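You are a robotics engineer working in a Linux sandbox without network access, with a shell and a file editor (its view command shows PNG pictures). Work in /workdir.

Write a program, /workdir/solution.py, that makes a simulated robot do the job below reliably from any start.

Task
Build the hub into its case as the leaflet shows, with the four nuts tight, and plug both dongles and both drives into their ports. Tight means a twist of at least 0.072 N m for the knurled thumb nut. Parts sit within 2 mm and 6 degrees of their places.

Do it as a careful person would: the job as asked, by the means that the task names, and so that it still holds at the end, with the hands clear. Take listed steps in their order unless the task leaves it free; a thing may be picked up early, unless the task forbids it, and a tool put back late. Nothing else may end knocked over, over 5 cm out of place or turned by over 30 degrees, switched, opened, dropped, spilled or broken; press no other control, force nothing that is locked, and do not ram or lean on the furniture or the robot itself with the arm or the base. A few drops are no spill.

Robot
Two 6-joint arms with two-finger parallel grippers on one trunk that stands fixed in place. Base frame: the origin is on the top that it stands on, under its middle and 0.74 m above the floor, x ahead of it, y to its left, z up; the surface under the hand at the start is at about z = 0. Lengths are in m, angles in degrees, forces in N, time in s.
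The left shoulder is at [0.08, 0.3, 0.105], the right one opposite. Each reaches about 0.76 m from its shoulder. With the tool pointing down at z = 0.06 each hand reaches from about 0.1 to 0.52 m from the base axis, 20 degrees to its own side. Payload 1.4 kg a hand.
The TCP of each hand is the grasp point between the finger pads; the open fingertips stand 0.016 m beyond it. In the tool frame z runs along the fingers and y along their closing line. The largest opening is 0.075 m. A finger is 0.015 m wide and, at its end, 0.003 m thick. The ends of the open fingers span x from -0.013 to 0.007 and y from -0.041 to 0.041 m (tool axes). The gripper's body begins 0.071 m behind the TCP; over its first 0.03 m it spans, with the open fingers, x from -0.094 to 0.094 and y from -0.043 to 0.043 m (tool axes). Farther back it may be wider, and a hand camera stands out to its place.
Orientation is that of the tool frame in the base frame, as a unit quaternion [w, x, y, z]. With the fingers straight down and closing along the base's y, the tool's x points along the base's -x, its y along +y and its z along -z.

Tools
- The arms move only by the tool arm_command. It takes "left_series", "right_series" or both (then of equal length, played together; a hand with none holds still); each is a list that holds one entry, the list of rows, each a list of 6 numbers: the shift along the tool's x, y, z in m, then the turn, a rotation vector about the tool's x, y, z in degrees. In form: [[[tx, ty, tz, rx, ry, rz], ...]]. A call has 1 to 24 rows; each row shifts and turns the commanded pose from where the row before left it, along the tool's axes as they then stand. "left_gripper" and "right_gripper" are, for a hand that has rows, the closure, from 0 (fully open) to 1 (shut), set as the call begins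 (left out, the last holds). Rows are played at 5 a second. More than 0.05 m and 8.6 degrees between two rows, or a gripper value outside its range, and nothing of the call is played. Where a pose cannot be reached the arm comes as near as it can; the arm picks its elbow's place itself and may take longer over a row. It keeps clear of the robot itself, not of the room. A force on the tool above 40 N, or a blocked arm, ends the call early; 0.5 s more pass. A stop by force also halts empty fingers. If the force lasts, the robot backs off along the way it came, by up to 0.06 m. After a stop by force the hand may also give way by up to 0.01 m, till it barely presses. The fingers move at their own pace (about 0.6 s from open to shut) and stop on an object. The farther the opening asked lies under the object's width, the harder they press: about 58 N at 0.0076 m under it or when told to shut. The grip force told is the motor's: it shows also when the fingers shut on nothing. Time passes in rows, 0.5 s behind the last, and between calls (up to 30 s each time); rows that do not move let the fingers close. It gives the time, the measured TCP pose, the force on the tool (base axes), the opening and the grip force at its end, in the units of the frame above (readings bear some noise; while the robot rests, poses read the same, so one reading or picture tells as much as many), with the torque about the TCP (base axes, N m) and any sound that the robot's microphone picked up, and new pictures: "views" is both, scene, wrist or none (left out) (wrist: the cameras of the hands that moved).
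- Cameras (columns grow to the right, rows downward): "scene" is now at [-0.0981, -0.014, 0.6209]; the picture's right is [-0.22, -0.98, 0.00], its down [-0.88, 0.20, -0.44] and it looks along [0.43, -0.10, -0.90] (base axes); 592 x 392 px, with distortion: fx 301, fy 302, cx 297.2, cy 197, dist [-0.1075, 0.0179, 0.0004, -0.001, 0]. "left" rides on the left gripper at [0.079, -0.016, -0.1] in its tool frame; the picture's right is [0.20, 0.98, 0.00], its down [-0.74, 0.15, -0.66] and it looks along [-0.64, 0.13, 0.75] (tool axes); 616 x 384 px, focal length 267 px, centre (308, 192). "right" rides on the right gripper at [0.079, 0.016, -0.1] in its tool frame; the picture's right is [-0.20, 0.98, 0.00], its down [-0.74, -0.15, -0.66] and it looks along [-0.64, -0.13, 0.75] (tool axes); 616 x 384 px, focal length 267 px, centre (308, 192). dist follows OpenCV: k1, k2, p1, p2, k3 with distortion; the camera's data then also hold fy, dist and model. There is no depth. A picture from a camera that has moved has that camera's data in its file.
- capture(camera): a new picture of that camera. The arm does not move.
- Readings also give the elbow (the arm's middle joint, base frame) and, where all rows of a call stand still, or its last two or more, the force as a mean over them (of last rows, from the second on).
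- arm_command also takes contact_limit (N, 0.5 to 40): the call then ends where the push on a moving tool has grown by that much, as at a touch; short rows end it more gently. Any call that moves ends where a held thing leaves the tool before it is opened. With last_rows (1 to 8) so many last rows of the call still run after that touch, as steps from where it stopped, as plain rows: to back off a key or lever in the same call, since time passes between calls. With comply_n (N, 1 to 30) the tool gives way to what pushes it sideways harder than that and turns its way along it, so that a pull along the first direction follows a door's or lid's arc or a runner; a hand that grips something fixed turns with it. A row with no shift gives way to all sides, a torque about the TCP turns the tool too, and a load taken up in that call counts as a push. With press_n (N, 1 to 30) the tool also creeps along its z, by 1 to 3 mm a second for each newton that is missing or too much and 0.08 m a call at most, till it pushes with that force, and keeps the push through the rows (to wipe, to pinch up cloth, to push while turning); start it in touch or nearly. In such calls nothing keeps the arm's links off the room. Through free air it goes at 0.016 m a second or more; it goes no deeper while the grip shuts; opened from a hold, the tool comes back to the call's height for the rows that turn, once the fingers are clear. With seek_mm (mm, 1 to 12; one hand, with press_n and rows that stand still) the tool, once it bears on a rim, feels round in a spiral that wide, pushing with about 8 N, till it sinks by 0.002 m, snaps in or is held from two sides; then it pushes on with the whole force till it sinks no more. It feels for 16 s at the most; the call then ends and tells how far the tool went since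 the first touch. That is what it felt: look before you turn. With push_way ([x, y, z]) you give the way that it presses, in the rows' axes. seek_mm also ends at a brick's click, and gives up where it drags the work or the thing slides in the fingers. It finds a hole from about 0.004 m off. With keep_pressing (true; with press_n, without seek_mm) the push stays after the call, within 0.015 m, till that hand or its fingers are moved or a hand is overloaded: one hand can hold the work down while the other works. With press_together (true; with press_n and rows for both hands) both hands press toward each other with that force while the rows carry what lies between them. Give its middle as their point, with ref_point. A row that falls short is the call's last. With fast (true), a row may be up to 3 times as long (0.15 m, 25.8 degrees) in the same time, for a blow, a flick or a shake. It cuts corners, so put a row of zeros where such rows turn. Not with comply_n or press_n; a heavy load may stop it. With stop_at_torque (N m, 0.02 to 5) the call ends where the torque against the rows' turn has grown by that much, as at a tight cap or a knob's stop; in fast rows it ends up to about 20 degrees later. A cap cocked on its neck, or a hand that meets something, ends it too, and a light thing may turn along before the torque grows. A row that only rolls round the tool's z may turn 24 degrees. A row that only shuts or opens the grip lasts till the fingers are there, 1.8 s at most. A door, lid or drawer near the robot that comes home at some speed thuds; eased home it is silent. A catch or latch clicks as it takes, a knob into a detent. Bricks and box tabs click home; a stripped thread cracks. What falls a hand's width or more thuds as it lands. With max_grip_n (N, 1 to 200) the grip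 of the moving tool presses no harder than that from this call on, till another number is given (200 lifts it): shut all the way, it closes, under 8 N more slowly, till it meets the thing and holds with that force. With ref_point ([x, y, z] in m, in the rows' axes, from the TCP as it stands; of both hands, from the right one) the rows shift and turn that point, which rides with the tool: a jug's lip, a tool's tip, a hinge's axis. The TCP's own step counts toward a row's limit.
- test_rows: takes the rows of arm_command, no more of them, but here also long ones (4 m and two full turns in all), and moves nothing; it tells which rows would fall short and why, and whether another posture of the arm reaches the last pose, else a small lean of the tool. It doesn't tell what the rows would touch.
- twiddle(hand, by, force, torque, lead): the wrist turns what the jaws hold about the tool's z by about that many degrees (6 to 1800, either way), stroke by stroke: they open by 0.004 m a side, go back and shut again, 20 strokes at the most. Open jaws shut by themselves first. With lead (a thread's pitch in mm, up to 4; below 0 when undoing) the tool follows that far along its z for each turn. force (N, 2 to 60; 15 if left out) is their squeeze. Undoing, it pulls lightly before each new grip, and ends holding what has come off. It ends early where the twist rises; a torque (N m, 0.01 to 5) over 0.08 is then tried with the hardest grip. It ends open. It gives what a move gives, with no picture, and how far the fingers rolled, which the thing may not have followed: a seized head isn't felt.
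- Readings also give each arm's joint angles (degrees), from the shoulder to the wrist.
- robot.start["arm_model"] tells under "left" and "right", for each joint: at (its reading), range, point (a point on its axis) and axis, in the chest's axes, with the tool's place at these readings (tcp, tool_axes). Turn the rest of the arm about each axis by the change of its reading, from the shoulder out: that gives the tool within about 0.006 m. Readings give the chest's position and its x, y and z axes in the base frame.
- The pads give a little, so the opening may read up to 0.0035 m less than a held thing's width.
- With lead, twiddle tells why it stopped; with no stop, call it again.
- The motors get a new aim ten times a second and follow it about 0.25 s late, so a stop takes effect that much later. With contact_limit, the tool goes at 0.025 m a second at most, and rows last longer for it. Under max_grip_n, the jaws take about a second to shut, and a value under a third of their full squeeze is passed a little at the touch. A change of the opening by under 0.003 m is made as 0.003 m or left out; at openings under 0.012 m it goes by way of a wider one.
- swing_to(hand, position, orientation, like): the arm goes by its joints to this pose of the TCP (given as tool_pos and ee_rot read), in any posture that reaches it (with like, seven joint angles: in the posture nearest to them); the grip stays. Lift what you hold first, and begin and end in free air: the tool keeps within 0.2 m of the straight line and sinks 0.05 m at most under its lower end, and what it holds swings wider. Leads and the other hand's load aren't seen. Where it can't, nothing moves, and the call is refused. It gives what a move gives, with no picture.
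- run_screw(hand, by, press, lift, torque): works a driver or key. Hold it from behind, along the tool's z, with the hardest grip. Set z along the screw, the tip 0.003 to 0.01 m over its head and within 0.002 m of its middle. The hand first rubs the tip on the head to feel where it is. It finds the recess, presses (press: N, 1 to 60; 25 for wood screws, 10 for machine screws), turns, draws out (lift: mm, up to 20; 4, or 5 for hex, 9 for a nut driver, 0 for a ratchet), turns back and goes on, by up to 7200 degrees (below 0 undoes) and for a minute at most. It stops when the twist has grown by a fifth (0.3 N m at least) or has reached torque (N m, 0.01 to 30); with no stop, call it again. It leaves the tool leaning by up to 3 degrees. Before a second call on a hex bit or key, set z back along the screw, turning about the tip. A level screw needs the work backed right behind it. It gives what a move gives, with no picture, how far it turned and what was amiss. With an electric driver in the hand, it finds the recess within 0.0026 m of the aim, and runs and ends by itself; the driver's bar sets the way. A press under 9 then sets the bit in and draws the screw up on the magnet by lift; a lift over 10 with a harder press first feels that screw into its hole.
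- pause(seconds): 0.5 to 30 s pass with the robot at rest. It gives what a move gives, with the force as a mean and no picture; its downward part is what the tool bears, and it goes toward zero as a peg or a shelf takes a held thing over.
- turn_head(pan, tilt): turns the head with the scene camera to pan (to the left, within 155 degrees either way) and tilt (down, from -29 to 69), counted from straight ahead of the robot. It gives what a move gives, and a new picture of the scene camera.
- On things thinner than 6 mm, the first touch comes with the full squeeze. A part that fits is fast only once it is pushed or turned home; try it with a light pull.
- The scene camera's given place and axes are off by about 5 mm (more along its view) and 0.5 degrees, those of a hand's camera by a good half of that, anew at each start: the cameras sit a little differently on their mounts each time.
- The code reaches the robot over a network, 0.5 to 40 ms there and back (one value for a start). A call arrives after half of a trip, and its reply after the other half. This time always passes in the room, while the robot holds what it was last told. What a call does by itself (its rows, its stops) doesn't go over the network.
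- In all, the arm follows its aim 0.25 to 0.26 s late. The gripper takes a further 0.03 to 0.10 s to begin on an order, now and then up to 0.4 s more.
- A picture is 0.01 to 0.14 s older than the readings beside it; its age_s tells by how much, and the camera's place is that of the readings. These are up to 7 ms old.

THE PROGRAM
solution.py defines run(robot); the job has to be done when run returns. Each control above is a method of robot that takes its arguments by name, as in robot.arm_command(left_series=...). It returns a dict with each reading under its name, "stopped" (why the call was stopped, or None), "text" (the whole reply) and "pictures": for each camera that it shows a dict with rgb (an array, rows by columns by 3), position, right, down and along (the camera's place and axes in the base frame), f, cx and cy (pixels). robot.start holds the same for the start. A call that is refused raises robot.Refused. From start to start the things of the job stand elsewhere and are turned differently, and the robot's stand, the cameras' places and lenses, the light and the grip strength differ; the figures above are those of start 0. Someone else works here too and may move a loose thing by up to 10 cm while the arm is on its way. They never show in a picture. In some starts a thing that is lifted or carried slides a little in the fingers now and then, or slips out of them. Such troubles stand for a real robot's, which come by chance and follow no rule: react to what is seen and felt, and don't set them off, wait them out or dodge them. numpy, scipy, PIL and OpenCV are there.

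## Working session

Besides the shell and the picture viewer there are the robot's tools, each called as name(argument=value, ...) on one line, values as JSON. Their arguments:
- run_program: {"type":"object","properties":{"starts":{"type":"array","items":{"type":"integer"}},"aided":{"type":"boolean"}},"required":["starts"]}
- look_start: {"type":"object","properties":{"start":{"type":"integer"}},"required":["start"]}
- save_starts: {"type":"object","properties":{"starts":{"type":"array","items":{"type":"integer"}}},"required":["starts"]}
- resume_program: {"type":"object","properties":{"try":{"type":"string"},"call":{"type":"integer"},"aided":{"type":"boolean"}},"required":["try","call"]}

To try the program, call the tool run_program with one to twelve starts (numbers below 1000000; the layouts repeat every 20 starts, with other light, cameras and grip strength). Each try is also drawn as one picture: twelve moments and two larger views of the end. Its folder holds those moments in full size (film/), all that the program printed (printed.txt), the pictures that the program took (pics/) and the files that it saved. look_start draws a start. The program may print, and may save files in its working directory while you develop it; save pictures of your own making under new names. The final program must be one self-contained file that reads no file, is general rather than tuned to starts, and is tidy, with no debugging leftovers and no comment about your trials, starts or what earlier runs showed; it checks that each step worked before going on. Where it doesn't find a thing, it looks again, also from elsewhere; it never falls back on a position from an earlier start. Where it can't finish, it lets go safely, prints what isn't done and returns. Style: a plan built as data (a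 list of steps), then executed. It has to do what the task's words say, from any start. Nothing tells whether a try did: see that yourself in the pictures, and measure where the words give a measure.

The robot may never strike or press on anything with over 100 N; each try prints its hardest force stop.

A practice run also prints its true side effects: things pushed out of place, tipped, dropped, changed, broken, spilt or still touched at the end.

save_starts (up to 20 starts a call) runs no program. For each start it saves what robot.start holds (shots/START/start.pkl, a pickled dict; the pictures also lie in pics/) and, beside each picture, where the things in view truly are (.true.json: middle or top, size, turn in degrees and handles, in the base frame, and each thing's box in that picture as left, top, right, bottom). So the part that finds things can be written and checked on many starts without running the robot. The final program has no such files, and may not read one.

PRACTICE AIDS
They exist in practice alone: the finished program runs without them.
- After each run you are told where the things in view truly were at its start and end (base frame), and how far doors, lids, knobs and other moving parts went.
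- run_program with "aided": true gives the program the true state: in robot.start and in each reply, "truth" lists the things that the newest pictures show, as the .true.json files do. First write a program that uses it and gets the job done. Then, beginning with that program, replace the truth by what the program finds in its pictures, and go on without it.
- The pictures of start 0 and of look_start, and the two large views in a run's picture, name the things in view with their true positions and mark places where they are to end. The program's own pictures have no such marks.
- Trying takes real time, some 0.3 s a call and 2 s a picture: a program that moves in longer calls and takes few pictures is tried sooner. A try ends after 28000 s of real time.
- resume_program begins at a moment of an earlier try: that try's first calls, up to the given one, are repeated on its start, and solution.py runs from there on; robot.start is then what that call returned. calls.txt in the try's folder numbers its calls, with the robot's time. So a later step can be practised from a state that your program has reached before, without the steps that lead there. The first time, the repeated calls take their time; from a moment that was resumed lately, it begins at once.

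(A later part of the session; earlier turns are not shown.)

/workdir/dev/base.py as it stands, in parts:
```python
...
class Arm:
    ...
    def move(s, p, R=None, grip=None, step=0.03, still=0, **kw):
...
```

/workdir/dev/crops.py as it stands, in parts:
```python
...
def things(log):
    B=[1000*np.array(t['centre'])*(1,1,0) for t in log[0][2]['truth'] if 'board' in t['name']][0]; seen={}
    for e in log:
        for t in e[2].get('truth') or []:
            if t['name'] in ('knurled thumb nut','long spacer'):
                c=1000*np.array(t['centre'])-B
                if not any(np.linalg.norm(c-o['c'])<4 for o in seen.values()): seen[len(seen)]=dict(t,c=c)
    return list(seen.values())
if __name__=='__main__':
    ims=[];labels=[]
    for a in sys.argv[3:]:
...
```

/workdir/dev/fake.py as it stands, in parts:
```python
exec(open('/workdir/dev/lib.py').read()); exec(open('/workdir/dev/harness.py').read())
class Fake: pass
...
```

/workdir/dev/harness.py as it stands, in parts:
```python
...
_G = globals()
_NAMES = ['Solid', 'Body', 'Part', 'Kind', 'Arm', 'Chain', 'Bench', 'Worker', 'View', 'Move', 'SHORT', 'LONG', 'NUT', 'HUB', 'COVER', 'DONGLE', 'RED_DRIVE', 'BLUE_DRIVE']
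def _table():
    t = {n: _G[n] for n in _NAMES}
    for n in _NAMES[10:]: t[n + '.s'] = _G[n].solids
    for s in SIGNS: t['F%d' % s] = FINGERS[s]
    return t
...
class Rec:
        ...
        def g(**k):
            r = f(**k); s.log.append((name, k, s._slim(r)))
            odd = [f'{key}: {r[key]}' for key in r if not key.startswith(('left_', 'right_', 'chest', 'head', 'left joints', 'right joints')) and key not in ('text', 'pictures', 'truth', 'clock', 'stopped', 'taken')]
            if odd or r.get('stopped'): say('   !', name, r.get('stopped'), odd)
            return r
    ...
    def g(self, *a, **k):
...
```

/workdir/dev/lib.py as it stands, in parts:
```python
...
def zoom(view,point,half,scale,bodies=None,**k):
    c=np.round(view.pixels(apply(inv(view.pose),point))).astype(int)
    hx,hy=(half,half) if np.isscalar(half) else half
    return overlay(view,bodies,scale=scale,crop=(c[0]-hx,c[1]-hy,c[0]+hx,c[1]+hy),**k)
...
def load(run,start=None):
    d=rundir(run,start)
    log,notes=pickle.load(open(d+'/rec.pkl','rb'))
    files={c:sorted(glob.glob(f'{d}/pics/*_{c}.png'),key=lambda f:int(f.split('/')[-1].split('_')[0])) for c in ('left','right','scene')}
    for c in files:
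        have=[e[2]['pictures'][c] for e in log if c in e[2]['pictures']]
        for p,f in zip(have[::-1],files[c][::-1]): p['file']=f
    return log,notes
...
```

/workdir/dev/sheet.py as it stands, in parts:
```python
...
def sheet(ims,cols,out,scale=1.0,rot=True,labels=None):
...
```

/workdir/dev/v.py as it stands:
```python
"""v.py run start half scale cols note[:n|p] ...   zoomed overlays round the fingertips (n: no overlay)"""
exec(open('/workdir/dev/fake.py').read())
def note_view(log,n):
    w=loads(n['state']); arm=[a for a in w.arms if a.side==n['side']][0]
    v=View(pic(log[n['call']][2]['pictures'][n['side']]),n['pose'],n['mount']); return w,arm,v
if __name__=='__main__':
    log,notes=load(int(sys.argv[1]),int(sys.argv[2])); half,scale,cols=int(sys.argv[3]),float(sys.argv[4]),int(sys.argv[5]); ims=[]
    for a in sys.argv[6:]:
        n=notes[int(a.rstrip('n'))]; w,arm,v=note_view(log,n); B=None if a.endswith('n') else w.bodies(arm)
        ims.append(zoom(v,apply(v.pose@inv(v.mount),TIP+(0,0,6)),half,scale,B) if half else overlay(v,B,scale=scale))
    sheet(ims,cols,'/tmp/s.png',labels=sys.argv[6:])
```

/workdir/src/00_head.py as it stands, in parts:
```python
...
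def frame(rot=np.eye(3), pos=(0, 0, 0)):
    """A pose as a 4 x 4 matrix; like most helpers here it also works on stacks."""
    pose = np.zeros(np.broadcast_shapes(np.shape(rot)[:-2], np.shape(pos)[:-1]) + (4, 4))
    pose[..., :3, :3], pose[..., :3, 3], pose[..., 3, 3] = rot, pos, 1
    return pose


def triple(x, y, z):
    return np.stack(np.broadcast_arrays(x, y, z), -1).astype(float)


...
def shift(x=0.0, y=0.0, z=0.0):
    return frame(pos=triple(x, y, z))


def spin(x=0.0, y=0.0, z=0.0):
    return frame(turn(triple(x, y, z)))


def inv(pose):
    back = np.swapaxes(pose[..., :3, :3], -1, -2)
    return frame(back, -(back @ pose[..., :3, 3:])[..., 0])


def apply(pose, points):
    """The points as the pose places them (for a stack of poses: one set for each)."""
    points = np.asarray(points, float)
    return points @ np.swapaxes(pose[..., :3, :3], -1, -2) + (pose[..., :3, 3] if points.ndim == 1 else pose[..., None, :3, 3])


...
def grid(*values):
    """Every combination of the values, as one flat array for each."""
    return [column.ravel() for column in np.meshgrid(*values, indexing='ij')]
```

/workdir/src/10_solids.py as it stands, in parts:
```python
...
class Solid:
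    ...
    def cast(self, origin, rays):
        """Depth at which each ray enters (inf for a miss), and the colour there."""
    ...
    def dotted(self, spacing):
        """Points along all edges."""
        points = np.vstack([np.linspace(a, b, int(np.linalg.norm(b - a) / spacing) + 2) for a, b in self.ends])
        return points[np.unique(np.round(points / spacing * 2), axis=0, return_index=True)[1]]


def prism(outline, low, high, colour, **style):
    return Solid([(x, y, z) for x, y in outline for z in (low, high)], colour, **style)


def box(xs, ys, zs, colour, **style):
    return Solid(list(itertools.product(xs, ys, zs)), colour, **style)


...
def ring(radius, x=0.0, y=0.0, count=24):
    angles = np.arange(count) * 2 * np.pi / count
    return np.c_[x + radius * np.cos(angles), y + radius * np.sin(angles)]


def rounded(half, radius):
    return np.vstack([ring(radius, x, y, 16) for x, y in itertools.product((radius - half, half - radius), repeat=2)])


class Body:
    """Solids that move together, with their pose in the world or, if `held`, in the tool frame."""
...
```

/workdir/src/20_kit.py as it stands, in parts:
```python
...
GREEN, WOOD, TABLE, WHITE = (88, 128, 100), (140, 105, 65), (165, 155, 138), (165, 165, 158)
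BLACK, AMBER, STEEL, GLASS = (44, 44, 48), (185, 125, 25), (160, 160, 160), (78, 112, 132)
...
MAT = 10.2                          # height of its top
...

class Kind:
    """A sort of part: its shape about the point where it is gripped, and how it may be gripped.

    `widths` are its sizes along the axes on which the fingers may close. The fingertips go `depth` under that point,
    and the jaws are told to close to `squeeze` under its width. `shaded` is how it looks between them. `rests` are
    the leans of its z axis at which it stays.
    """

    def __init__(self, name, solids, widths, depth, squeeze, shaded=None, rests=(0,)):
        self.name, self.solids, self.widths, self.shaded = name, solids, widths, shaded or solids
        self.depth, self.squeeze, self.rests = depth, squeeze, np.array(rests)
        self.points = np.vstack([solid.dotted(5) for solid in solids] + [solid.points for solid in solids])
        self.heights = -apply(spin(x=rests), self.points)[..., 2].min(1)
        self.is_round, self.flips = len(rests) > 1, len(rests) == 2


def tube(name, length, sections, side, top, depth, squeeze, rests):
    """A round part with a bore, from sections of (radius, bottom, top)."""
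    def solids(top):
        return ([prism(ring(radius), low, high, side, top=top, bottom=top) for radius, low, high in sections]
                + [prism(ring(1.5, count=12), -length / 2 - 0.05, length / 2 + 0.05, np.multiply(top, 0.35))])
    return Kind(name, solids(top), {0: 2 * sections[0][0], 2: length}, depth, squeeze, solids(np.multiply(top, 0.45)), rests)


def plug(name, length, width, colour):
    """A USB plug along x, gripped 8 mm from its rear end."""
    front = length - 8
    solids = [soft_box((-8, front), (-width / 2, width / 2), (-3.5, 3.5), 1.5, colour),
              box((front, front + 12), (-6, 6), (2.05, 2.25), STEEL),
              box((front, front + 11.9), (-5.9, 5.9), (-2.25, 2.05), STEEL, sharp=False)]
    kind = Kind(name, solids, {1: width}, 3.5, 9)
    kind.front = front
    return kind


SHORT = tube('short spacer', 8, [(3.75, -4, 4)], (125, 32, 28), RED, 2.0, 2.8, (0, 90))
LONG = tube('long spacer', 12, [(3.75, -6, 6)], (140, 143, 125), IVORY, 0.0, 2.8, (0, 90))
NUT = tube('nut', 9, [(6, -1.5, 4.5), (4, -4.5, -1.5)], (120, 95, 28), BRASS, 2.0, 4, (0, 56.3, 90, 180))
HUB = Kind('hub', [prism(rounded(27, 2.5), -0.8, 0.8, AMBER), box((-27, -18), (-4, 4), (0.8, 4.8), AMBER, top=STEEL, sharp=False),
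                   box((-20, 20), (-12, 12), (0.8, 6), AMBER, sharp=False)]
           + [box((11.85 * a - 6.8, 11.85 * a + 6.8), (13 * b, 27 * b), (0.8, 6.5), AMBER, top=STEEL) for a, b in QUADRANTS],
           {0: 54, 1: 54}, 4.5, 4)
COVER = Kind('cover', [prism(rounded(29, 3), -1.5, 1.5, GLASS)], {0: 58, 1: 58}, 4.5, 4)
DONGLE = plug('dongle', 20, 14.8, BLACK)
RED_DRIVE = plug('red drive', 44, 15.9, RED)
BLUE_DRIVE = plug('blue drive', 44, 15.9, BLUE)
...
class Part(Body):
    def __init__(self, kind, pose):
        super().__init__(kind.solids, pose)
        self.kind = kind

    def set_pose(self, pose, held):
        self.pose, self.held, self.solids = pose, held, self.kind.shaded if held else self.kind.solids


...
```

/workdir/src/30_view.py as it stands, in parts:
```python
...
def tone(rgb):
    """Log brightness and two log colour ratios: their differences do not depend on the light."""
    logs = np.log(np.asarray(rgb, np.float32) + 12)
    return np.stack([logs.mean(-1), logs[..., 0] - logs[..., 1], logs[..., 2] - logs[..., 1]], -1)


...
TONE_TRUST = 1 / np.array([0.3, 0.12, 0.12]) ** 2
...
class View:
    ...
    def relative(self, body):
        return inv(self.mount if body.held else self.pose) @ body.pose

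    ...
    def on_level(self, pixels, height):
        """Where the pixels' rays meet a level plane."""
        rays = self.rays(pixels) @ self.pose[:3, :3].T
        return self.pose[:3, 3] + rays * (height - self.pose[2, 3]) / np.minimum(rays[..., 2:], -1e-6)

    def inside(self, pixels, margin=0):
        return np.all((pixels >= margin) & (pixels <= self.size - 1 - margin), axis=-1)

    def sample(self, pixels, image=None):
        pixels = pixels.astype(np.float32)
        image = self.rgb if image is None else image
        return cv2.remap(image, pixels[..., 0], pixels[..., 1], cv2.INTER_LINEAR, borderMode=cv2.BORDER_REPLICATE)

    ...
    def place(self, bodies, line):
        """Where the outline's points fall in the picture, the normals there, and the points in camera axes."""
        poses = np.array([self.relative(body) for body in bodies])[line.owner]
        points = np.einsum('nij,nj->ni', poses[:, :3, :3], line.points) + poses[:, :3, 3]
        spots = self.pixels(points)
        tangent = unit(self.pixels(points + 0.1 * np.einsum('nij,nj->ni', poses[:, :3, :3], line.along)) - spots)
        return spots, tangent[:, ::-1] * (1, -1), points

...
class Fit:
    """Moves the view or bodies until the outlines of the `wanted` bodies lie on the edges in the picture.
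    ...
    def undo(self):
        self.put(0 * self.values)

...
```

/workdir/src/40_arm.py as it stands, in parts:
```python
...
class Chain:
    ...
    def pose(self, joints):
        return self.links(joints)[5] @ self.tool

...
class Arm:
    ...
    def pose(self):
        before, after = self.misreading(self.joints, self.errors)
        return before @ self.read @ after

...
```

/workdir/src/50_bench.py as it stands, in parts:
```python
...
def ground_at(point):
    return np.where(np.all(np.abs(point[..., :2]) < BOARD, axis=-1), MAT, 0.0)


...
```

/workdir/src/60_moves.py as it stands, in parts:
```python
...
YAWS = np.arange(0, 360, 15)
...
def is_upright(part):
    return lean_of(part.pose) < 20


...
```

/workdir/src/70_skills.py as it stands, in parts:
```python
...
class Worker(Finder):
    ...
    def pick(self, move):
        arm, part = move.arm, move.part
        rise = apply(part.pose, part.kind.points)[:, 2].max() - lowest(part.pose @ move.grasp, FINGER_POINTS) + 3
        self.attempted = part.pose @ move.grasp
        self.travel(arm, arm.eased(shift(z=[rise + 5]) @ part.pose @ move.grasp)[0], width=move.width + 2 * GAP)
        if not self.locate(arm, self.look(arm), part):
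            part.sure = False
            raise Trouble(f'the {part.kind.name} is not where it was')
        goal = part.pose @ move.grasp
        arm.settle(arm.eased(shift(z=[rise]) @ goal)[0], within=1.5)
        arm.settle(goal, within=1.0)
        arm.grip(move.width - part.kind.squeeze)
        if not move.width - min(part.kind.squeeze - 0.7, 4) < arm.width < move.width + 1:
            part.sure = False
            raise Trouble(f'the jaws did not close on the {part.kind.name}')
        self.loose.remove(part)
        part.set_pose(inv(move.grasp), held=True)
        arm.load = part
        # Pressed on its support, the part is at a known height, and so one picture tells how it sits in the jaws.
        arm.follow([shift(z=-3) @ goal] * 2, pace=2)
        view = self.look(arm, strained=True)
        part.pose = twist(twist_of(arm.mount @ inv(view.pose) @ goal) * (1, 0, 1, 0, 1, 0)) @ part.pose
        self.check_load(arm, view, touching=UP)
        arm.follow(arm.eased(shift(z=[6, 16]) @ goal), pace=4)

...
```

View /tmp/s.png

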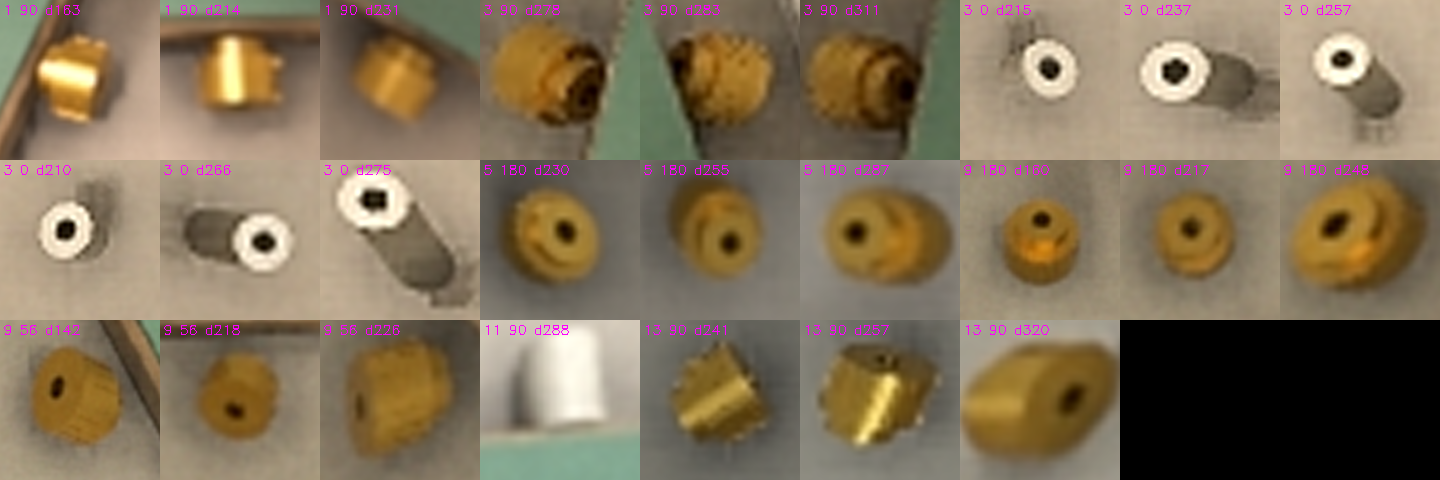

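```bash
cd /workdir; python - <<'E'
p='src/20_kit.py'; s=open(p).read()
a=s.index("class Kind:"); b=s.index("def plug(")
s=s[:a]+'''class Kind:
    """A sort of part: its shape about the point where it is gripped, and how it may be gripped.

    `widths` are its sizes along the axes on which the fingers may close. The fingertips go `depth` under that point,
    and the jaws are told to close to `squeeze` under its width. `rests` are the leans of its z axis at which it stays.
    """

    def __init__(self, name, colour, solids, widths, depth, squeeze, rests=(0,)):
        self.name, self.colour, self.widths, self.depth, self.squeeze = name, colour, widths, depth, squeeze
        self.solids = self.shaded = self.lying = solids     # as it looks upright, between the jaws, and on its side
        self.points = np.vstack([solid.dotted(5) for solid in solids] + [solid.points for solid in solids])
        self.radius = np.linalg.norm(self.points, axis=1).max()
        self.rests, self.heights = np.array(rests), -apply(spin(x=rests), self.points)[..., 2].min(1)
        self.is_round, self.flips = len(rests) > 1, len(rests) == 2


def tube(name, length, sections, dark, light, depth, squeeze, rests):
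    """A round part with a bore, from sections of (radius, bottom, top)."""
    def solids(side, end):
        return ([prism(ring(radius), low, high, side, top=end, bottom=end) for radius, low, high in sections]
                + [prism(ring(1.5, count=12), -length / 2 - 0.05, length / 2 + 0.05, np.multiply(end, 0.35))])
    kind = Kind(name, light, solids(dark, light), {0: 2 * sections[0][0], 2: length}, depth, squeeze, rests)
    kind.shaded, kind.lying = solids(dark, np.multiply(light, 0.45)), solids(light, dark)
    return kind


'''+s[b:]
s=s.replace("kind = Kind(name, solids, {1: width}, 3.5, 9)","kind = Kind(name, colour, solids, {1: width}, 3.5, 9)")
s=s.replace("HUB = Kind('hub', [prism(rounded(27, 2.5), -0.8, 0.8, AMBER), box((-27, -18), (-4, 4), (0.8, 4.8), AMBER, top=STEEL, sharp=False),\n                   box(","HUB = Kind('hub', AMBER,\n           [prism(rounded(27, 2.5), -0.8, 0.8, AMBER), box((-27, -18), (-4, 4), (0.8, 4.8), AMBER, top=STEEL, sharp=False),\n            box(")
s=s.replace("COVER = Kind('cover', [","COVER = Kind('cover', GLASS, [")
s=s.replace('''        super().__init__(kind.solids, pose)
        self.kind = kind

    def set_pose(self, pose, held):
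        self.pose, self.held, self.solids = pose, held, self.kind.shaded if held else self.kind.solids
''','''        super().__init__(kind.lying if abs(pose[2, 2]) < 0.3 else kind.solids, pose)
        self.kind = kind

    def hold(self, pose):
        self.pose, self.held, self.solids = pose, True, self.kind.shaded
''')
open(p,'w').write(s)
p='src/70_skills.py'; s=open(p).read()
s=s.replace("part.set_pose(inv(move.grasp), held=True)","part.hold(inv(move.grasp))")
open(p,'w').write(s)
p='dev/harness.py'; s=open(p).read()
s=s.replace("for n in _NAMES[10:]: t[n + '.s'] = _G[n].solids","for n in _NAMES[10:]: t[n + '.s'] = _G[n].solids")
open(p,'w').write(s)
E
cat > src/65_find.py <<'E'
# ---------------------------------------------------------------- finding parts

AREA = np.array([(-260, -330), (165, 330)])     # where parts may lie


def along_axes(pose, spread):
    """Deviations along and about the axes in which the pose is given, for a Fit of the thing that has this pose."""
    spread = spread if np.ndim(spread) == 2 else np.diag(spread)
    return np.kron(np.eye(2), pose[:3, :3].T) @ spread[:, spread.any(0)]


def evidence(change, expected):
    """How much better (from -1 to 1) a change of tone is explained by the expected one than by none."""
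    return 2 / (2 + (change - expected) ** 2 @ TONE_TRUST) - 2 / (2 + change ** 2 @ TONE_TRUST)


class Ground:
    """How a picture differs from the bare mat and table, where the known bodies leave these in view."""

    def __init__(self, view, bodies):
        self.view, self.bodies = view, bodies + [Body([box((-94, 10), (-50, 50), (-100, -58), BLACK)], held=True)]
        pixels = np.indices(view.size, dtype=float).T
        colours = view.cast(self.bodies, pixels[::2, ::2].reshape(-1, 2))[1].reshape(pixels[::2, ::2].shape[:2] + (3,))
        places, tones = view.on_level(pixels, 0)[..., :2], tone(view.rgb)
        within = np.all((places > AREA[0]) & (places < AREA[1]), axis=-1)
        self.bare, self.change, self.open = np.zeros_like(tones), np.zeros_like(tones), np.zeros(within.shape, np.float32)
        for colour in (GREEN, TABLE):
            mask = cv2.resize(np.uint8(np.all(colours == colour, axis=-1)), tuple(view.size), interpolation=cv2.INTER_NEAREST)
            mask = within & (cv2.erode(mask, np.ones((3, 3))) > 0)
            if mask.sum() > 500:
                self.bare[mask], self.change[mask], self.open[mask] = tone(colour), tones[mask] - np.median(tones[mask], axis=0), 1
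        shade = cv2.medianBlur(np.uint8(np.clip(128 + 80 * self.change[..., 0], 0, 255)), 41)
        self.change[..., 0] -= (shade - 128.0) / 80

    def suspects(self, kind):
        """Places with a patch of the colour of this kind, the clearest first."""
        gain = cv2.GaussianBlur(np.float32(self.open * evidence(self.change, tone(kind.colour) - self.bare)), (0, 0), 1.5)
        count, labels, stats, middles = cv2.connectedComponentsWithStats(np.uint8(gain > 0.1))
        places = self.view.on_level(middles, ground_at(self.view.on_level(middles, MAT))[:, None] + kind.heights[0])
        areas = np.bincount(labels.ravel(), gain.ravel()) * self.pixel_area(places)
        return [(areas[k], places[k]) for k in np.argsort(-areas) if k]

    def pixel_area(self, places):
        seen = apply(inv(self.view.pose), places)
        return seen[..., 2] ** 3 / np.linalg.norm(seen, axis=-1) / self.view.focal.prod()

    def likeness(self, part, offsets):
        """For each offset of the part, the area (mm2) over which the picture shows it rather than bare ground."""
        view = self.view
        corners = view.pixels(apply(view.relative(part), part.kind.points))
        step = max(0.7, np.ptp(corners, axis=0).max() / 30)
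        pixels = np.transpose(grid(*(np.arange(low, high, step) for low, high in zip(corners.min(0), corners.max(0)))))
        _, colours, owners = view.cast([part] + self.bodies, pixels)
        moved = view.pixels(apply(inv(view.pose), part.pose[:3, 3] + np.vstack([np.zeros(3), offsets])))
        if not np.any(owners == 0):
            return np.zeros(len(offsets))
        spots = pixels[owners == 0] + (moved[1:] - moved[0])[:, None]
        gains = evidence(view.sample(spots, self.change), tone(colours[owners == 0]) - view.sample(spots, self.bare))
        return (gains * (view.sample(spots, self.open) == 1) * view.inside(spots)).sum(1) * step ** 2 * self.pixel_area(part.pose[:3, 3])


def identify(grounds, kind, place):
    """The ways in which a part may rest near the place, with how well the pictures show each; the best first."""
    found = []
    for rest, height in zip(kind.rests, kind.heights):
        yaws = [0] if kind.is_round and rest % 180 == 0 else YAWS[:12] if kind.flips or kind is COVER else YAWS
        offsets = triple(*grid(*[np.linspace(-1, 1, 15) * max(5, kind.radius / 2)] * 2), 0)
        trials = []
        for yaw in yaws:
            part = Part(kind, shift(*place[:2], ground_at(place) + height) @ spin(z=yaw) @ spin(x=rest))
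            each = np.array([ground.likeness(part, offsets) for ground in grounds])
            scores = each.mean(0)
            part.pose = frame(pos=offsets[scores.argmax()]) @ part.pose
            trials.append((scores.max(), part, each.max(1).mean()))
        found.append(max(trials, key=lambda trial: trial[0]))
    return sorted(found, key=lambda trial: -trial[0])


class Finder(Bench):
    def locate(self, arm, view, part, spread=(3, 3, 0)):
        """Corrects where a part lies; tells whether it is there."""
        turning = 0 if part.kind.is_round and is_upright(part) else 3 * spread[0]
        bodies = self.bodies(arm) + [part] * (part not in self.loose)
        fit = Fit(view, bodies, [part], {part: along_axes(part.pose, (*spread, 0, 0, turning))}, search=(2, 1), spacing=1.5)
        if fit.share < 0.4:
            fit.undo()
        return fit.share >= 0.4 or len(fit.good) < 10
E
cat > /tmp/f1.py <<'E'
exec(open('/workdir/dev/crops.py').read().split("if __name__=='__main__':\n    ims=[];labels")[0])
import collections
for s in (1,3,5,9,11,13):
    log,notes=load(15,s); T=things(log); t0=time.time(); true=collections.defaultdict(list); false=collections.defaultdict(list); G=[]
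    for k,n in enumerate(notes):
        w,arm,v=note_view(log,n); g=Ground(v,w.bodies(arm)); G.append(g)
        for kind in (NUT,LONG,SHORT,HUB,COVER,DONGLE,RED_DRIVE,BLUE_DRIVE):
            for a,p in g.suspects(kind):
                d=np.linalg.norm(p-v.pose[:3,3])
                if d>330: continue
                m=[i for i,t in enumerate(T) if np.linalg.norm(t['c'][:2]-p[:2])<12]
                if m and kind.name[:4]==T[m[0]]['name'].replace('knurled thumb ','')[:4].strip(): true[m[0]].append(round(a))
                elif not m: false[kind.name].append((round(a),k,p[:2].astype(int).tolist()))
    print(s,'time',(time.time()-t0)/len(notes))
    for i,t in enumerate(T): print('  ',t['name'][:4],t['c'].astype(int),t['tilt'],sorted(true[i])[::-1])
    for k,f in false.items(): print('   false',k,sorted(f)[::-1][:4])
E
OMP_NUM_THREADS=1 python /tmp/f1.py 2>&1 | cut -c1-140
```

```text
1 time 0.14485774040222169
   knur [  34 -226    6] 90 [38, 38, 26, 25, 17, 13, 10, 4]
   long [ -91 -181   16] 0 [6, 3, 3, 2]
   knur [127 -78  15] 0 [34, 31, 30, 30, 26, 13]
   knur [-23 -85  15] 0 [40, 39, 37, 34, 30, 29, 29, 26, 25, 21, 21, 12]
   knur [-43  97  15] 0 [47, 43, 38, 35, 34, 21, 20, 19, 17, 7]
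   long [-179  -34    6] 0 [1]
   long [-131  -73   16] 0 [6, 4, 4, 4, 3]
   long [-168  -99    6] 0 []
   false nut [(2435, 17, [-7, 305]), (1795, 21, [0, 302]), (173, 19, [-50, 299]), (1, 17, [63, 319])]
   false hub [(83, 17, [-50, 312]), (29, 21, [-15, 294]), (11, 21, [-47, 325]), (4, 17, [42, 313])]
   false dongle [(1, 19, [-73, 325])]
3 time 0.13372701147328253
   knur [ 18 -53  15] 0 [35, 32, 31, 31, 30, 29, 29, 28, 27, 25, 24, 24, 19, 16]
   knur [ -5 100  15] 0 [39, 39, 37, 37, 37, 36, 30, 30, 30, 30, 23]
   long [-94  30  16] 0 [7, 7, 6, 6, 5, 4, 4, 4, 4, 2]
   knur [ 157 -163    6] 90 [19, 14, 13, 10, 2]
   knur [44 28 15] 0 [40, 33, 33, 33, 32, 31, 29, 28, 26, 25, 24, 24, 10, 7, 0]
   long [-128   73   16] 0 [7, 6, 6, 6, 5, 4, 4, 3, 1]
   long [-190 -175    6] 0 [5, 3, 1, 1, 1, 0]
   long [-191  -57    6] 0 [5, 3, 2, 2, 0]
   false nut [(2440, 20, [-8, 305]), (1956, 16, [1, 303]), (555, 18, [13, 287]), (200, 19, [-49, 299])]
   false hub [(126, 16, [4, 304]), (108, 20, [-48, 308]), (13, 20, [46, 312]), (6, 18, [29, 291])]
   false dongle [(3, 19, [-72, 325])]
5 time 0.12303347587585449
   knur [  91 -241    5] 180 [37, 35, 33, 33, 27]
   knur [  -3 -176   15] 0 [45, 38, 32, 28, 27, 26, 21, 17, 16, 13, 7]
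   knur [-35 -92  15] 0 [45, 38, 35, 33, 33, 32, 32, 28, 28, 21, 5]
   knur [ -41 -124   15] 0 [40, 38, 36, 34, 32, 31, 31, 31, 26, 23, 19, 5]
   long [-70 -15  16] 0 [9, 8, 7, 7, 6, 6, 6, 6, 5, 5, 5, 3, 3, 2]
   long [-147  168   16] 0 [8, 2, 1]
   long [-186  -35    6] 0 [3, 0]
   long [-188 -171    6] 0 [0]
   false dongle [(67, 10, [-246, -323]), (11, 11, [-229, -249]), (7, 12, [-228, -249]), (5, 11, [-257, -246])]
   false long spacer [(15, 19, [-215, 324]), (3, 19, [-235, 302]), (3, 16, [-236, 165]), (3, 11, [-239, -250])]
   false nut [(2408, 19, [-8, 304]), (2339, 21, [0, 304]), (364, 16, [-41, 291]), (150, 20, [-31, 282])]
   false hub [(59, 21, [23, 305]), (54, 21, [-60, 320]), (35, 19, [-52, 320]), (23, 19, [-49, 296])]
9 time 0.12053169250488281
   knur [ 36 242   5] 180 [39, 36, 33, 31, 29, 29, 8]
   knur [ -7 231   6] 56 [70, 44, 44, 41, 27, 25, 23, 11, 7]
   knur [  89 -198   15] 0 [31, 30, 30, 21]
   knur [133 -26  15] 0 [43, 41, 39, 38, 38]
   long [-48 171  16] 0 [10, 9, 9, 9, 8, 8, 6, 6, 4, 3, 2, 2, 2, 1, 0]
   long [-135  -19   16] 0 [9, 6, 5, 5, 4, 4, 4, 2]
   long [-200   72    6] 0 [1, 0]
   long [-192 -179    6] 0 [2, 0]
   false long spacer [(24, 23, [143, 323]), (9, 13, [-229, -134]), (7, 23, [98, 324]), (5, 22, [149, 324])]
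   false nut [(1955, 16, [1, 303]), (1243, 23, [-22, 305]), (897, 19, [-29, 301]), (688, 19, [34, 296])]
   false hub [(95, 19, [38, 299]), (79, 19, [-55, 304]), (76, 16, [11, 302]), (12, 16, [-2, 316])]
   false dongle [(0, 24, [-154, 62]), (0, 18, [-70, 324]), (0, 18, [-73, 325])]
11 time 0.11933081150054932
   long [-157  148    3] 90 [3]
   knur [ -38 -131   15] 0 [34, 34, 32, 32, 27, 19, 18, 12, 0]
   knur [ -28 -177   15] 0 [30, 28, 28, 28, 28, 26, 22, 6]
   knur [ 135 -192   15] 0 [27, 16]
   long [-145  109   16] 0 []
   long [-154 -124    6] 0 [8, 1, 1, 0]
   knur [ -9 -79  15] 0 [40, 33, 31, 29, 29, 26, 23, 19, 13]
   long [-146  -21   16] 0 [3, 0]
   false long spacer [(11, 9, [-245, -207]), (7, 7, [-158, -12]), (5, 9, [-187, -155]), (5, 9, [-187, -194])]
   false dongle [(1, 9, [-220, -257]), (1, 9, [-222, -214]), (0, 7, [-179, -248])]
13 time 0.11821234226226807
   knur [ 68 -58  15] 0 [40, 39, 31, 29, 25, 25, 24, 24, 9, 1]
   knur [50 67 15] 0 [38, 38, 36, 35, 30, 30, 28, 24, 23, 23, 21, 13, 3]
   knur [ 92 255   6] 90 [40, 34, 34, 31]
   knur [ -41 -163   15] 0 [39, 35, 33, 33, 32, 28, 14]
   long [-160   91    6] 0 [3, 0, 0, 0, 0]
   long [-108   57   16] 0 [8, 7, 7, 6, 6, 5, 5, 5, 4, 4, 3, 1]
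   long [-207 -153    6] 0 [3, 0]
   long [-104    2   16] 0 [10, 7, 7, 7, 7, 6, 5, 4]
   false nut [(2452, 20, [-7, 305]), (1261, 2, [-28, 304]), (1176, 21, [-22, 302]), (637, 17, [35, 296])]
   false hub [(91, 20, [-48, 310]), (13, 21, [-41, 324]), (12, 17, [50, 310]), (9, 20, [48, 313])]
   false dongle [(4, 16, [158, 134]), (2, 21, [-74, 325]), (2, 12, [154, -104]), (0, 15, [-74, 326])]
```

```bash
cd /workdir; cat > /tmp/f2.py <<'E'
exec(open('/workdir/dev/crops.py').read().split("if __name__=='__main__':\n    ims=[];labels")[0])
for s in (1,3,5,9,11,13):
    log,notes=load(15,s); T=[t for t in things(log) if 'long' in t['name']]; R={i:[] for i in range(4)}; noise=[]; tab=[]
    for k,n in enumerate(notes):
        w,arm,v=note_view(log,n); g=Ground(v,w.bodies(arm)); m=(g.open>0)&(np.abs(g.bare-tone(TABLE)).sum(-1)<0.01)
        ch=cv2.GaussianBlur(g.change,(0,0),0.7)
        if m.sum()>5000: noise.append(np.percentile(np.abs(ch[m]),90,axis=0)); tab.append(np.median(v.rgb[m],axis=0))
        for i,t in enumerate(T):
            p=apply(inv(v.pose),t['c']+(0,0,6)); c=v.pixels(p).round().astype(int)
            if p[2]>0 and np.linalg.norm(p)<300 and v.inside(c,10) and g.open[c[1],c[0]]:
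                pa=ch[c[1]-9:c[1]+10,c[0]-9:c[0]+10].reshape(-1,3); o=np.argsort(pa[:,0])
                R[i].append(np.r_[pa[o[-12:]].mean(0),pa[o[:20]].mean(0)])
    print(s,'noise90',np.median(noise,0),'table',np.median(tab,0))
    for i,t in enumerate(T):
        if R[i]: print('  ',t['c'].astype(int),len(R[i]),np.median(R[i],0),'min top',np.min(R[i],0)[0].round(2))
E
OMP_NUM_THREADS=1 python /tmp/f2.py 2>&1 | cut -c1-140
```

```text
1 noise90 [0.06 0.01 0.02] table [192.5 174.5 158. ]
   [ -91 -181   16] 7 [ 0.45  0.15  0.09 -0.39  0.12 -0.01] min top 0.39
   [-179  -34    6] 5 [ 0.17 -0.12  0.03 -0.52  0.01 -0.06] min top 0.15
   [-131  -73   16] 10 [ 0.46  0.17  0.08 -0.37  0.14 -0.02] min top 0.16
   [-168  -99    6] 5 [ 0.2  -0.11  0.03 -0.6   0.02 -0.06] min top 0.11
3 noise90 [0.06 0.01 0.02] table [175. 164. 140.]
   [-94  30  16] 10 [ 0.52  0.23  0.08 -0.5   0.18 -0.08] min top 0.47
   [-128   73   16] 9 [ 0.54  0.23  0.09 -0.5   0.21 -0.06] min top 0.48
   [-190 -175    6] 3 [ 0.27 -0.04  0.04 -0.87  0.04 -0.16] min top 0.23
   [-191  -57    6] 4 [ 0.26 -0.04  0.04 -0.73  0.05 -0.15] min top 0.18
5 noise90 [0.07 0.01 0.02] table [175. 169. 158.]
   [-70 -15  16] 14 [ 0.55  0.25  0.07 -0.37  0.13 -0.  ] min top 0.45
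   [-147  168   16] 3 [ 0.28 -0.01  0.04 -0.52  0.09 -0.03] min top 0.27
   [-186  -35    6] 5 [ 0.28 -0.02  0.02 -0.53  0.01 -0.04] min top 0.2
   [-188 -171    6] 5 [ 0.26 -0.01  0.01 -0.57  0.   -0.04] min top 0.15
9 noise90 [0.08 0.01 0.02] table [172. 155. 130.]
   [-48 171  16] 13 [ 0.58  0.25  0.08 -0.38  0.17 -0.02] min top 0.44
   [-135  -19   16] 8 [ 0.53  0.23  0.09 -0.33  0.16 -0.01] min top 0.46
   [-200   72    6] 4 [ 0.24 -0.02  0.02 -0.56  0.01 -0.07] min top 0.22
   [-192 -179    6] 3 [ 0.26 -0.03  0.04 -0.54  0.02 -0.06] min top 0.25
11 noise90 [0.11 0.03 0.07] table [165.5 155.  137.5]
   [-157  148    3] 1 [ 0.29 -0.03  0.03 -0.41  0.01 -0.01] min top 0.29
   [-154 -124    6] 3 [ 0.29 -0.03  0.03 -0.78 -0.01 -0.06] min top 0.26
   [-146  -21   16] 2 [ 0.39 -0.03  0.03 -0.41  0.02 -0.04] min top 0.37
13 noise90 [0.07 0.01 0.02] table [153.5 152.  142. ]
   [-160   91    6] 7 [ 0.26 -0.01  0.01 -0.85  0.01 -0.05] min top 0.17
   [-108   57   16] 10 [ 0.52  0.25  0.07 -0.35  0.13 -0.01] min top 0.48
   [-207 -153    6] 4 [ 0.26 -0.02  0.02 -0.59  0.01 -0.05] min top 0.25
   [-104    2   16] 8 [ 0.55  0.26  0.07 -0.41  0.18 -0.01] min top 0.5
```

```bash
cd /workdir; python - <<'E'
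p='src/65_find.py'; s=open(p).read()
a=s.index("def evidence("); b=s.index("class Ground:")
s=s[:a]+'''def oddness(change):
    """How clearly (0 to 1) a change of tone is more than grain or shadow."""
    scaled = change / (0.08, 0.06, 0.08)
    scaled[..., 0] = np.maximum(scaled[..., 0], -0.3 * scaled[..., 0])
    return np.clip(np.linalg.norm(scaled, axis=-1) - 1, 0, 1)


'''+s[b:]
a=s.index("    def suspects("); b=s.index("def identify(")
s=s[:a]+'''    def shows(self, colour, bare, change):
        return 2 / (2 + (bare + change - tone(colour)) ** 2 @ TONE_TRUST) * oddness(change)

    def suspects(self, kind):
        """Places with a patch of this kind's colour and about its size, the clearest first."""
        patches = np.uint8(self.shows(kind.colour, self.bare, self.change) > 0.5)
        _, labels, _, middles = cv2.connectedComponentsWithStats(cv2.dilate(patches, np.ones((3, 3))))
        places = self.view.on_level(middles, ground_at(self.view.on_level(middles, MAT))[:, None] + kind.heights[0])
        areas = np.bincount(labels.ravel(), patches.ravel()) * self.pixel_area(places)
        return [(areas[k], places[k]) for k in np.argsort(-areas) if k]

    def pixel_area(self, places):
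        seen = apply(inv(self.view.pose), places)
        return seen[..., 2] ** 3 / np.linalg.norm(seen, axis=-1) / self.view.focal.prod()

    def likeness(self, part, offsets):
        """For each offset of the part, the area (mm2) over which the picture shows it, less that which speaks against it."""
        view, kind = self.view, part.kind
        middles = view.pixels(apply(inv(view.pose), part.pose[:3, 3] + np.vstack([np.zeros(3), offsets])))
        area = self.pixel_area(part.pose[:3, 3])
        step = (kind.radius + 4) / 14 / np.sqrt(area)
        pixels = middles[0] + step * np.transpose(grid(*[np.arange(-16, 17)] * 2))
        _, colours, owners = view.cast([part] + self.bodies, pixels)
        spots, covered = pixels + (middles[1:] - middles[0])[:, None], owners == 0
        bare, change = view.sample(spots, self.bare), view.sample(spots, self.change)
        shown = self.shows(np.where(covered[:, None], colours, kind.colour), bare, change)
        missing = oddness(tone(colours) - bare) * (1 - oddness(change))
        gains = np.where(covered, shown - missing, -shown * (shown > 0.5))
        return (gains * (view.sample(spots, self.open) == 1) * view.inside(spots)).sum(1) * step ** 2 * area


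'''+s[b:]
open(p,'w').write(s)
E
sed -i 's/sorted(true\[i\])\[::-1\]/sorted(true[i])[::-1][:9]/; s/elif not m: false/elif not m and abs(p[1])<285: false/' /tmp/f1.py; OMP_NUM_THREADS=1 python /tmp/f1.py 2>&1 | grep -v "knur.* 0 \[" | cut -c1-140
```

```text
1 time 0.17415952682495117
   knur [  34 -226    6] 90 [54, 49, 35, 22, 19, 17, 16, 15, 9]
   long [ -91 -181   16] 0 [21, 18, 16, 8]
   long [-179  -34    6] 0 [36, 33, 31, 29, 29, 25]
   long [-131  -73   16] 0 [26, 24, 23, 22, 12]
   long [-168  -99    6] 0 [39, 37, 35, 35, 30, 29, 27, 14, 8]
   false long spacer [(99, 12, [-172, -149]), (76, 9, [-248, -152]), (17, 6, [-169, -55]), (2, 21, [-192, 235])]
   false cover [(11, 3, [38, 159]), (6, 15, [81, 163]), (6, 15, [57, 163]), (4, 6, [72, 168])]
   false nut [(1, 4, [27, 131])]
3 time 0.1679948205533235
   long [-94  30  16] 0 [35, 33, 31, 31, 31, 27, 27, 24, 23]
   knur [ 157 -163    6] 90 [19, 16, 13, 6, 4]
   long [-128   73   16] 0 [34, 33, 32, 29, 28, 26, 26, 23, 3]
   long [-190 -175    6] 0 [34, 34, 31, 27, 26, 11]
   long [-191  -57    6] 0 [37, 31, 30, 29, 29, 26]
   false long spacer [(149, 13, [-170, -152]), (124, 20, [-248, 128]), (67, 13, [-242, -209]), (25, 20, [-163, 153])]
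   false cover [(2, 16, [54, 167]), (1, 16, [83, 167]), (1, 16, [73, 168]), (1, 16, [70, 168])]
   false nut [(140, 18, [-24, 281])]
   false hub [(0, 18, [-40, 280])]
5 time 0.1646183681488037
   knur [  91 -241    5] 180 [48, 45, 44, 35, 34, 1]
   long [-70 -15  16] 0 [33, 33, 32, 31, 31, 31, 30, 30, 25]
   long [-147  168   16] 0 [29, 26, 14]
   long [-186  -35    6] 0 [35, 34, 28, 27, 25]
   long [-188 -171    6] 0 [35, 34, 26, 25, 15, 13]
   false long spacer [(129, 19, [-249, 112]), (108, 1, [-247, 71]), (104, 12, [-248, -224]), (91, 19, [-218, 193])]
   false nut [(204, 20, [-31, 282]), (1, 15, [27, 111]), (1, 4, [29, 142])]
   false cover [(3, 21, [62, 163]), (1, 21, [82, 163]), (1, 21, [76, 163]), (1, 21, [71, 163])]
   false dongle [(49, 11, [-230, -249]), (45, 12, [-228, -250]), (29, 11, [-256, -246]), (14, 9, [-224, -256])]
9 time 0.15570659637451173
   knur [ 36 242   5] 180 [48, 47, 46, 42, 37, 34, 7]
   knur [ -7 231   6] 56 [93, 66, 62, 60, 43, 38, 32, 14, 9]
   long [-48 171  16] 0 [33, 32, 31, 31, 29, 28, 27, 27, 25]
   long [-135  -19   16] 0 [27, 24, 24, 23, 23, 22, 19, 17, 1]
   long [-200   72    6] 0 [33, 32, 25, 25, 24, 10]
   long [-192 -179    6] 0 [35, 34, 28, 26, 6]
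   false nut [(1, 23, [24, 284]), (1, 23, [18, 284]), (1, 23, [10, 281]), (1, 7, [28, 132])]
   false cover [(3, 16, [78, 167]), (3, 16, [55, 168]), (2, 15, [55, 146]), (1, 22, [70, 129])]
   false long spacer [(85, 23, [140, 266]), (76, 18, [-211, 167]), (74, 13, [-229, -135]), (62, 18, [-174, 153])]
11 time 0.15711431503295897
   long [-157  148    3] 90 [69]
   long [-145  109   16] 0 []
   long [-154 -124    6] 0 [43, 35, 34, 33]
   long [-146  -21   16] 0 []
   false long spacer [(630, 7, [-162, -182]), (300, 5, [-161, -96]), (263, 7, [-177, -2]), (177, 9, [-224, -226])]
   false cover [(15, 2, [63, 171]), (1, 5, [70, 172]), (1, 0, [43, 169]), (0, 0, [53, 169])]
   false nut [(2, 2, [28, 133]), (1, 5, [29, 122])]
   false dongle [(5, 9, [-222, -213]), (3, 7, [-180, -248]), (1, 9, [-178, -248]), (1, 9, [-184, -260])]
13 time 0.15566423535346985
   knur [ 92 255   6] 90 [59, 44, 44, 43]
   long [-160   91    6] 0 [32, 31, 28, 27, 26, 26, 23, 21, 9]
   long [-108   57   16] 0 [34, 33, 33, 32, 31, 31, 30, 28, 25]
   long [-207 -153    6] 0 [35, 32, 32, 32, 25]
   long [-104    2   16] 0 [34, 31, 31, 29, 27, 27, 27, 22, 9]
   false nut [(302, 1, [-13, 284]), (50, 17, [-32, 280]), (1, 5, [30, 151]), (1, 5, [30, 142])]
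   false long spacer [(86, 15, [-248, 166]), (75, 7, [-177, 120]), (69, 15, [-162, 144]), (57, 9, [156, -226])]
   false cover [(1, 18, [74, 147]), (1, 18, [68, 146]), (1, 18, [50, 146]), (1, 15, [80, 162])]
```

```bash
cd /workdir; cat > /tmp/f3.py <<'E'
exec(open('/workdir/dev/crops.py').read().split("if __name__=='__main__':\n    ims=[];labels")[0])
import collections
ims=[];labels=[]
for s in (1,3,5,9,11,13):
    log,notes=load(15,s); T=things(log); true=collections.defaultdict(list); false=[]
    for k,n in enumerate(notes):
        w,arm,v=note_view(log,n); g=Ground(v,w.bodies(arm))
        for a,p in g.suspects(LONG):
            d=np.linalg.norm(p-v.pose[:3,3])
            if d>300 or not 8<a<130 or abs(p[1])>285: continue
            m=[i for i,t in enumerate(T) if np.linalg.norm(t['c'][:2]-p[:2])<12]
            r=identify([g],LONG,p); part=r[0][1]
            f=Fit(v,w.bodies(arm)+[part],[part],{part:along_axes(part.pose,(1,1,0,0,0,0 if is_upright(part) else 8))},spacing=1.5)
            if m and 'long' in T[m[0]]['name']: true[m[0]].append(f'{r[0][0]:.0f}{"u" if is_upright(part) else "L"}{r[1][0]:.0f}/{f.share:.1f}')
            elif not m:
                false.append((round(r[0][0]),round(f.share,1),k,p[:2].astype(int).tolist()))
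                if r[0][0]>15 and len(ims)<20: ims.append(zoom(v,p,40,2)); labels.append(f'{s} {k} {r[0][0]:.0f} {f.share:.1f}')
    print(s)
    for i in true: print('  ',T[i]['c'].astype(int),T[i]['tilt'],*true[i][:7])
    print('   false',len(false),sorted(false)[::-1][:4])
sheet(ims,10,'/tmp/s.png',labels=labels)
E
time OMP_NUM_THREADS=1 python /tmp/f3.py 2>&1 | cut -c1-160
```

```text
1
   [-168  -99    6] 0 26u18/0.7 25u14/0.8 13u-12/0.8 18u6/0.7 -6u-20/0.8
   [-179  -34    6] 0 22u2/0.8 21u8/0.8 6u-17/0.8 7u1/0.8
   [ -91 -181   16] 0 31u9/0.9 46u39/0.9
   [-131  -73   16] 0 47u38/0.8 43u34/0.9
   false 1 [(38, np.float64(0.0), 12, [-172, -149])]
3
   [-94  30  16] 0 7L7/0.4 32u6/0.8 27u3/0.8 34u21/0.9 25u4/0.8 24u15/0.9 27u19/0.8
   [-128   73   16] 0 29u8/0.8 32u18/0.9 27u8/0.9 32u17/0.9 27u14/0.9 41u30/0.9 31u23/0.9
   [-191  -57    6] 0 16u13/0.7 35u22/0.8 31u8/0.8
   [-190 -175    6] 0 38u23/0.8 6L5/0.0 30u25/0.8 18u-7/0.8
   false 7 [(34, np.float64(0.0), 13, [-242, -209]), (10, np.float64(0.0), 20, [-163, 153]), (10, np.float64(0.0), 9, [-160, -121]), (7, np.float64(0.0), 19, [-
5
   [-70 -15  16] 0 49u32/0.9 32u23/0.8 30u24/0.7 41u22/0.9 29u12/0.8 31u6/0.8 31u22/0.7
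   [-188 -171    6] 0 29u11/0.7 13u-16/0.8 30u18/0.8 -11L-13/0.2 -10u-34/0.8
   [-186  -35    6] 0 24u10/0.8 5u-11/0.8
   [-147  168   16] 0 17L14/0.0 11L9/0.0 22u20/0.9
   false 15 [(19, np.float64(0.4), 10, [-236, -253]), (18, np.float64(0.4), 16, [-236, 164]), (10, np.float64(0.0), 24, [-181, -23]), (9, np.float64(0.0), 24, [
9
   [-48 171  16] 0 42u27/0.9 35u21/0.9 40u34/0.8 31u21/0.7 20u18/0.8 36u26/0.7 37u19/0.8
   [-135  -19   16] 0 20u19/0.9 35u31/0.6 30u25/0.7 33u25/0.8 32u26/0.7 29u23/0.7 52u37/0.9
   [-192 -179    6] 0 29u22/0.8 29u17/0.8 20u0/0.8
   [-200   72    6] 0 17u-12/0.8 22u6/0.8 9u-16/0.8
   false 13 [(45, np.float64(0.0), 18, [-211, 167]), (44, np.float64(0.0), 13, [-229, -135]), (33, np.float64(0.0), 18, [-174, 153]), (33, np.float64(0.0), 13, 
11
   [-157  148    3] 90 17L-7/0.0
   [-154 -124    6] 0 11L11/0.0 19u17/0.8 32L20/0.5
   false 10 [(14, np.float64(0.3), 9, [-237, -257]), (-2, np.float64(0.4), 9, [-187, -155]), (-4, np.float64(0.0), 9, [-226, -156]), (-5, np.float64(0.5), 9, [-
13
   [-108   57   16] 0 31u9/0.9 30u20/0.8 36u27/0.8 32u17/0.7 32u12/0.8 38u31/0.7 32u25/0.7
   [-160   91    6] 0 21u21/0.7 23u15/0.7 16L15/0.2 27u14/0.8 28u22/0.8 28u26/0.7 9u5/0.7
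   [-104    2   16] 0 11u9/0.3 47u34/0.9 34u27/0.7 35u24/0.8 40u33/0.9 31u24/0.8 31u16/0.9
   [-207 -153    6] 0 33u19/0.8 29u13/0.8 22u2/0.8
   false 5 [(33, np.float64(0.0), 15, [-248, 166]), (20, np.float64(0.0), 21, [-200, 216]), (19, np.float64(0.0), 15, [-162, 144]), (8, np.float64(0.0), 9, [-16
real	1m20.910s
user	1m23.061s
sys	0m2.931s
```

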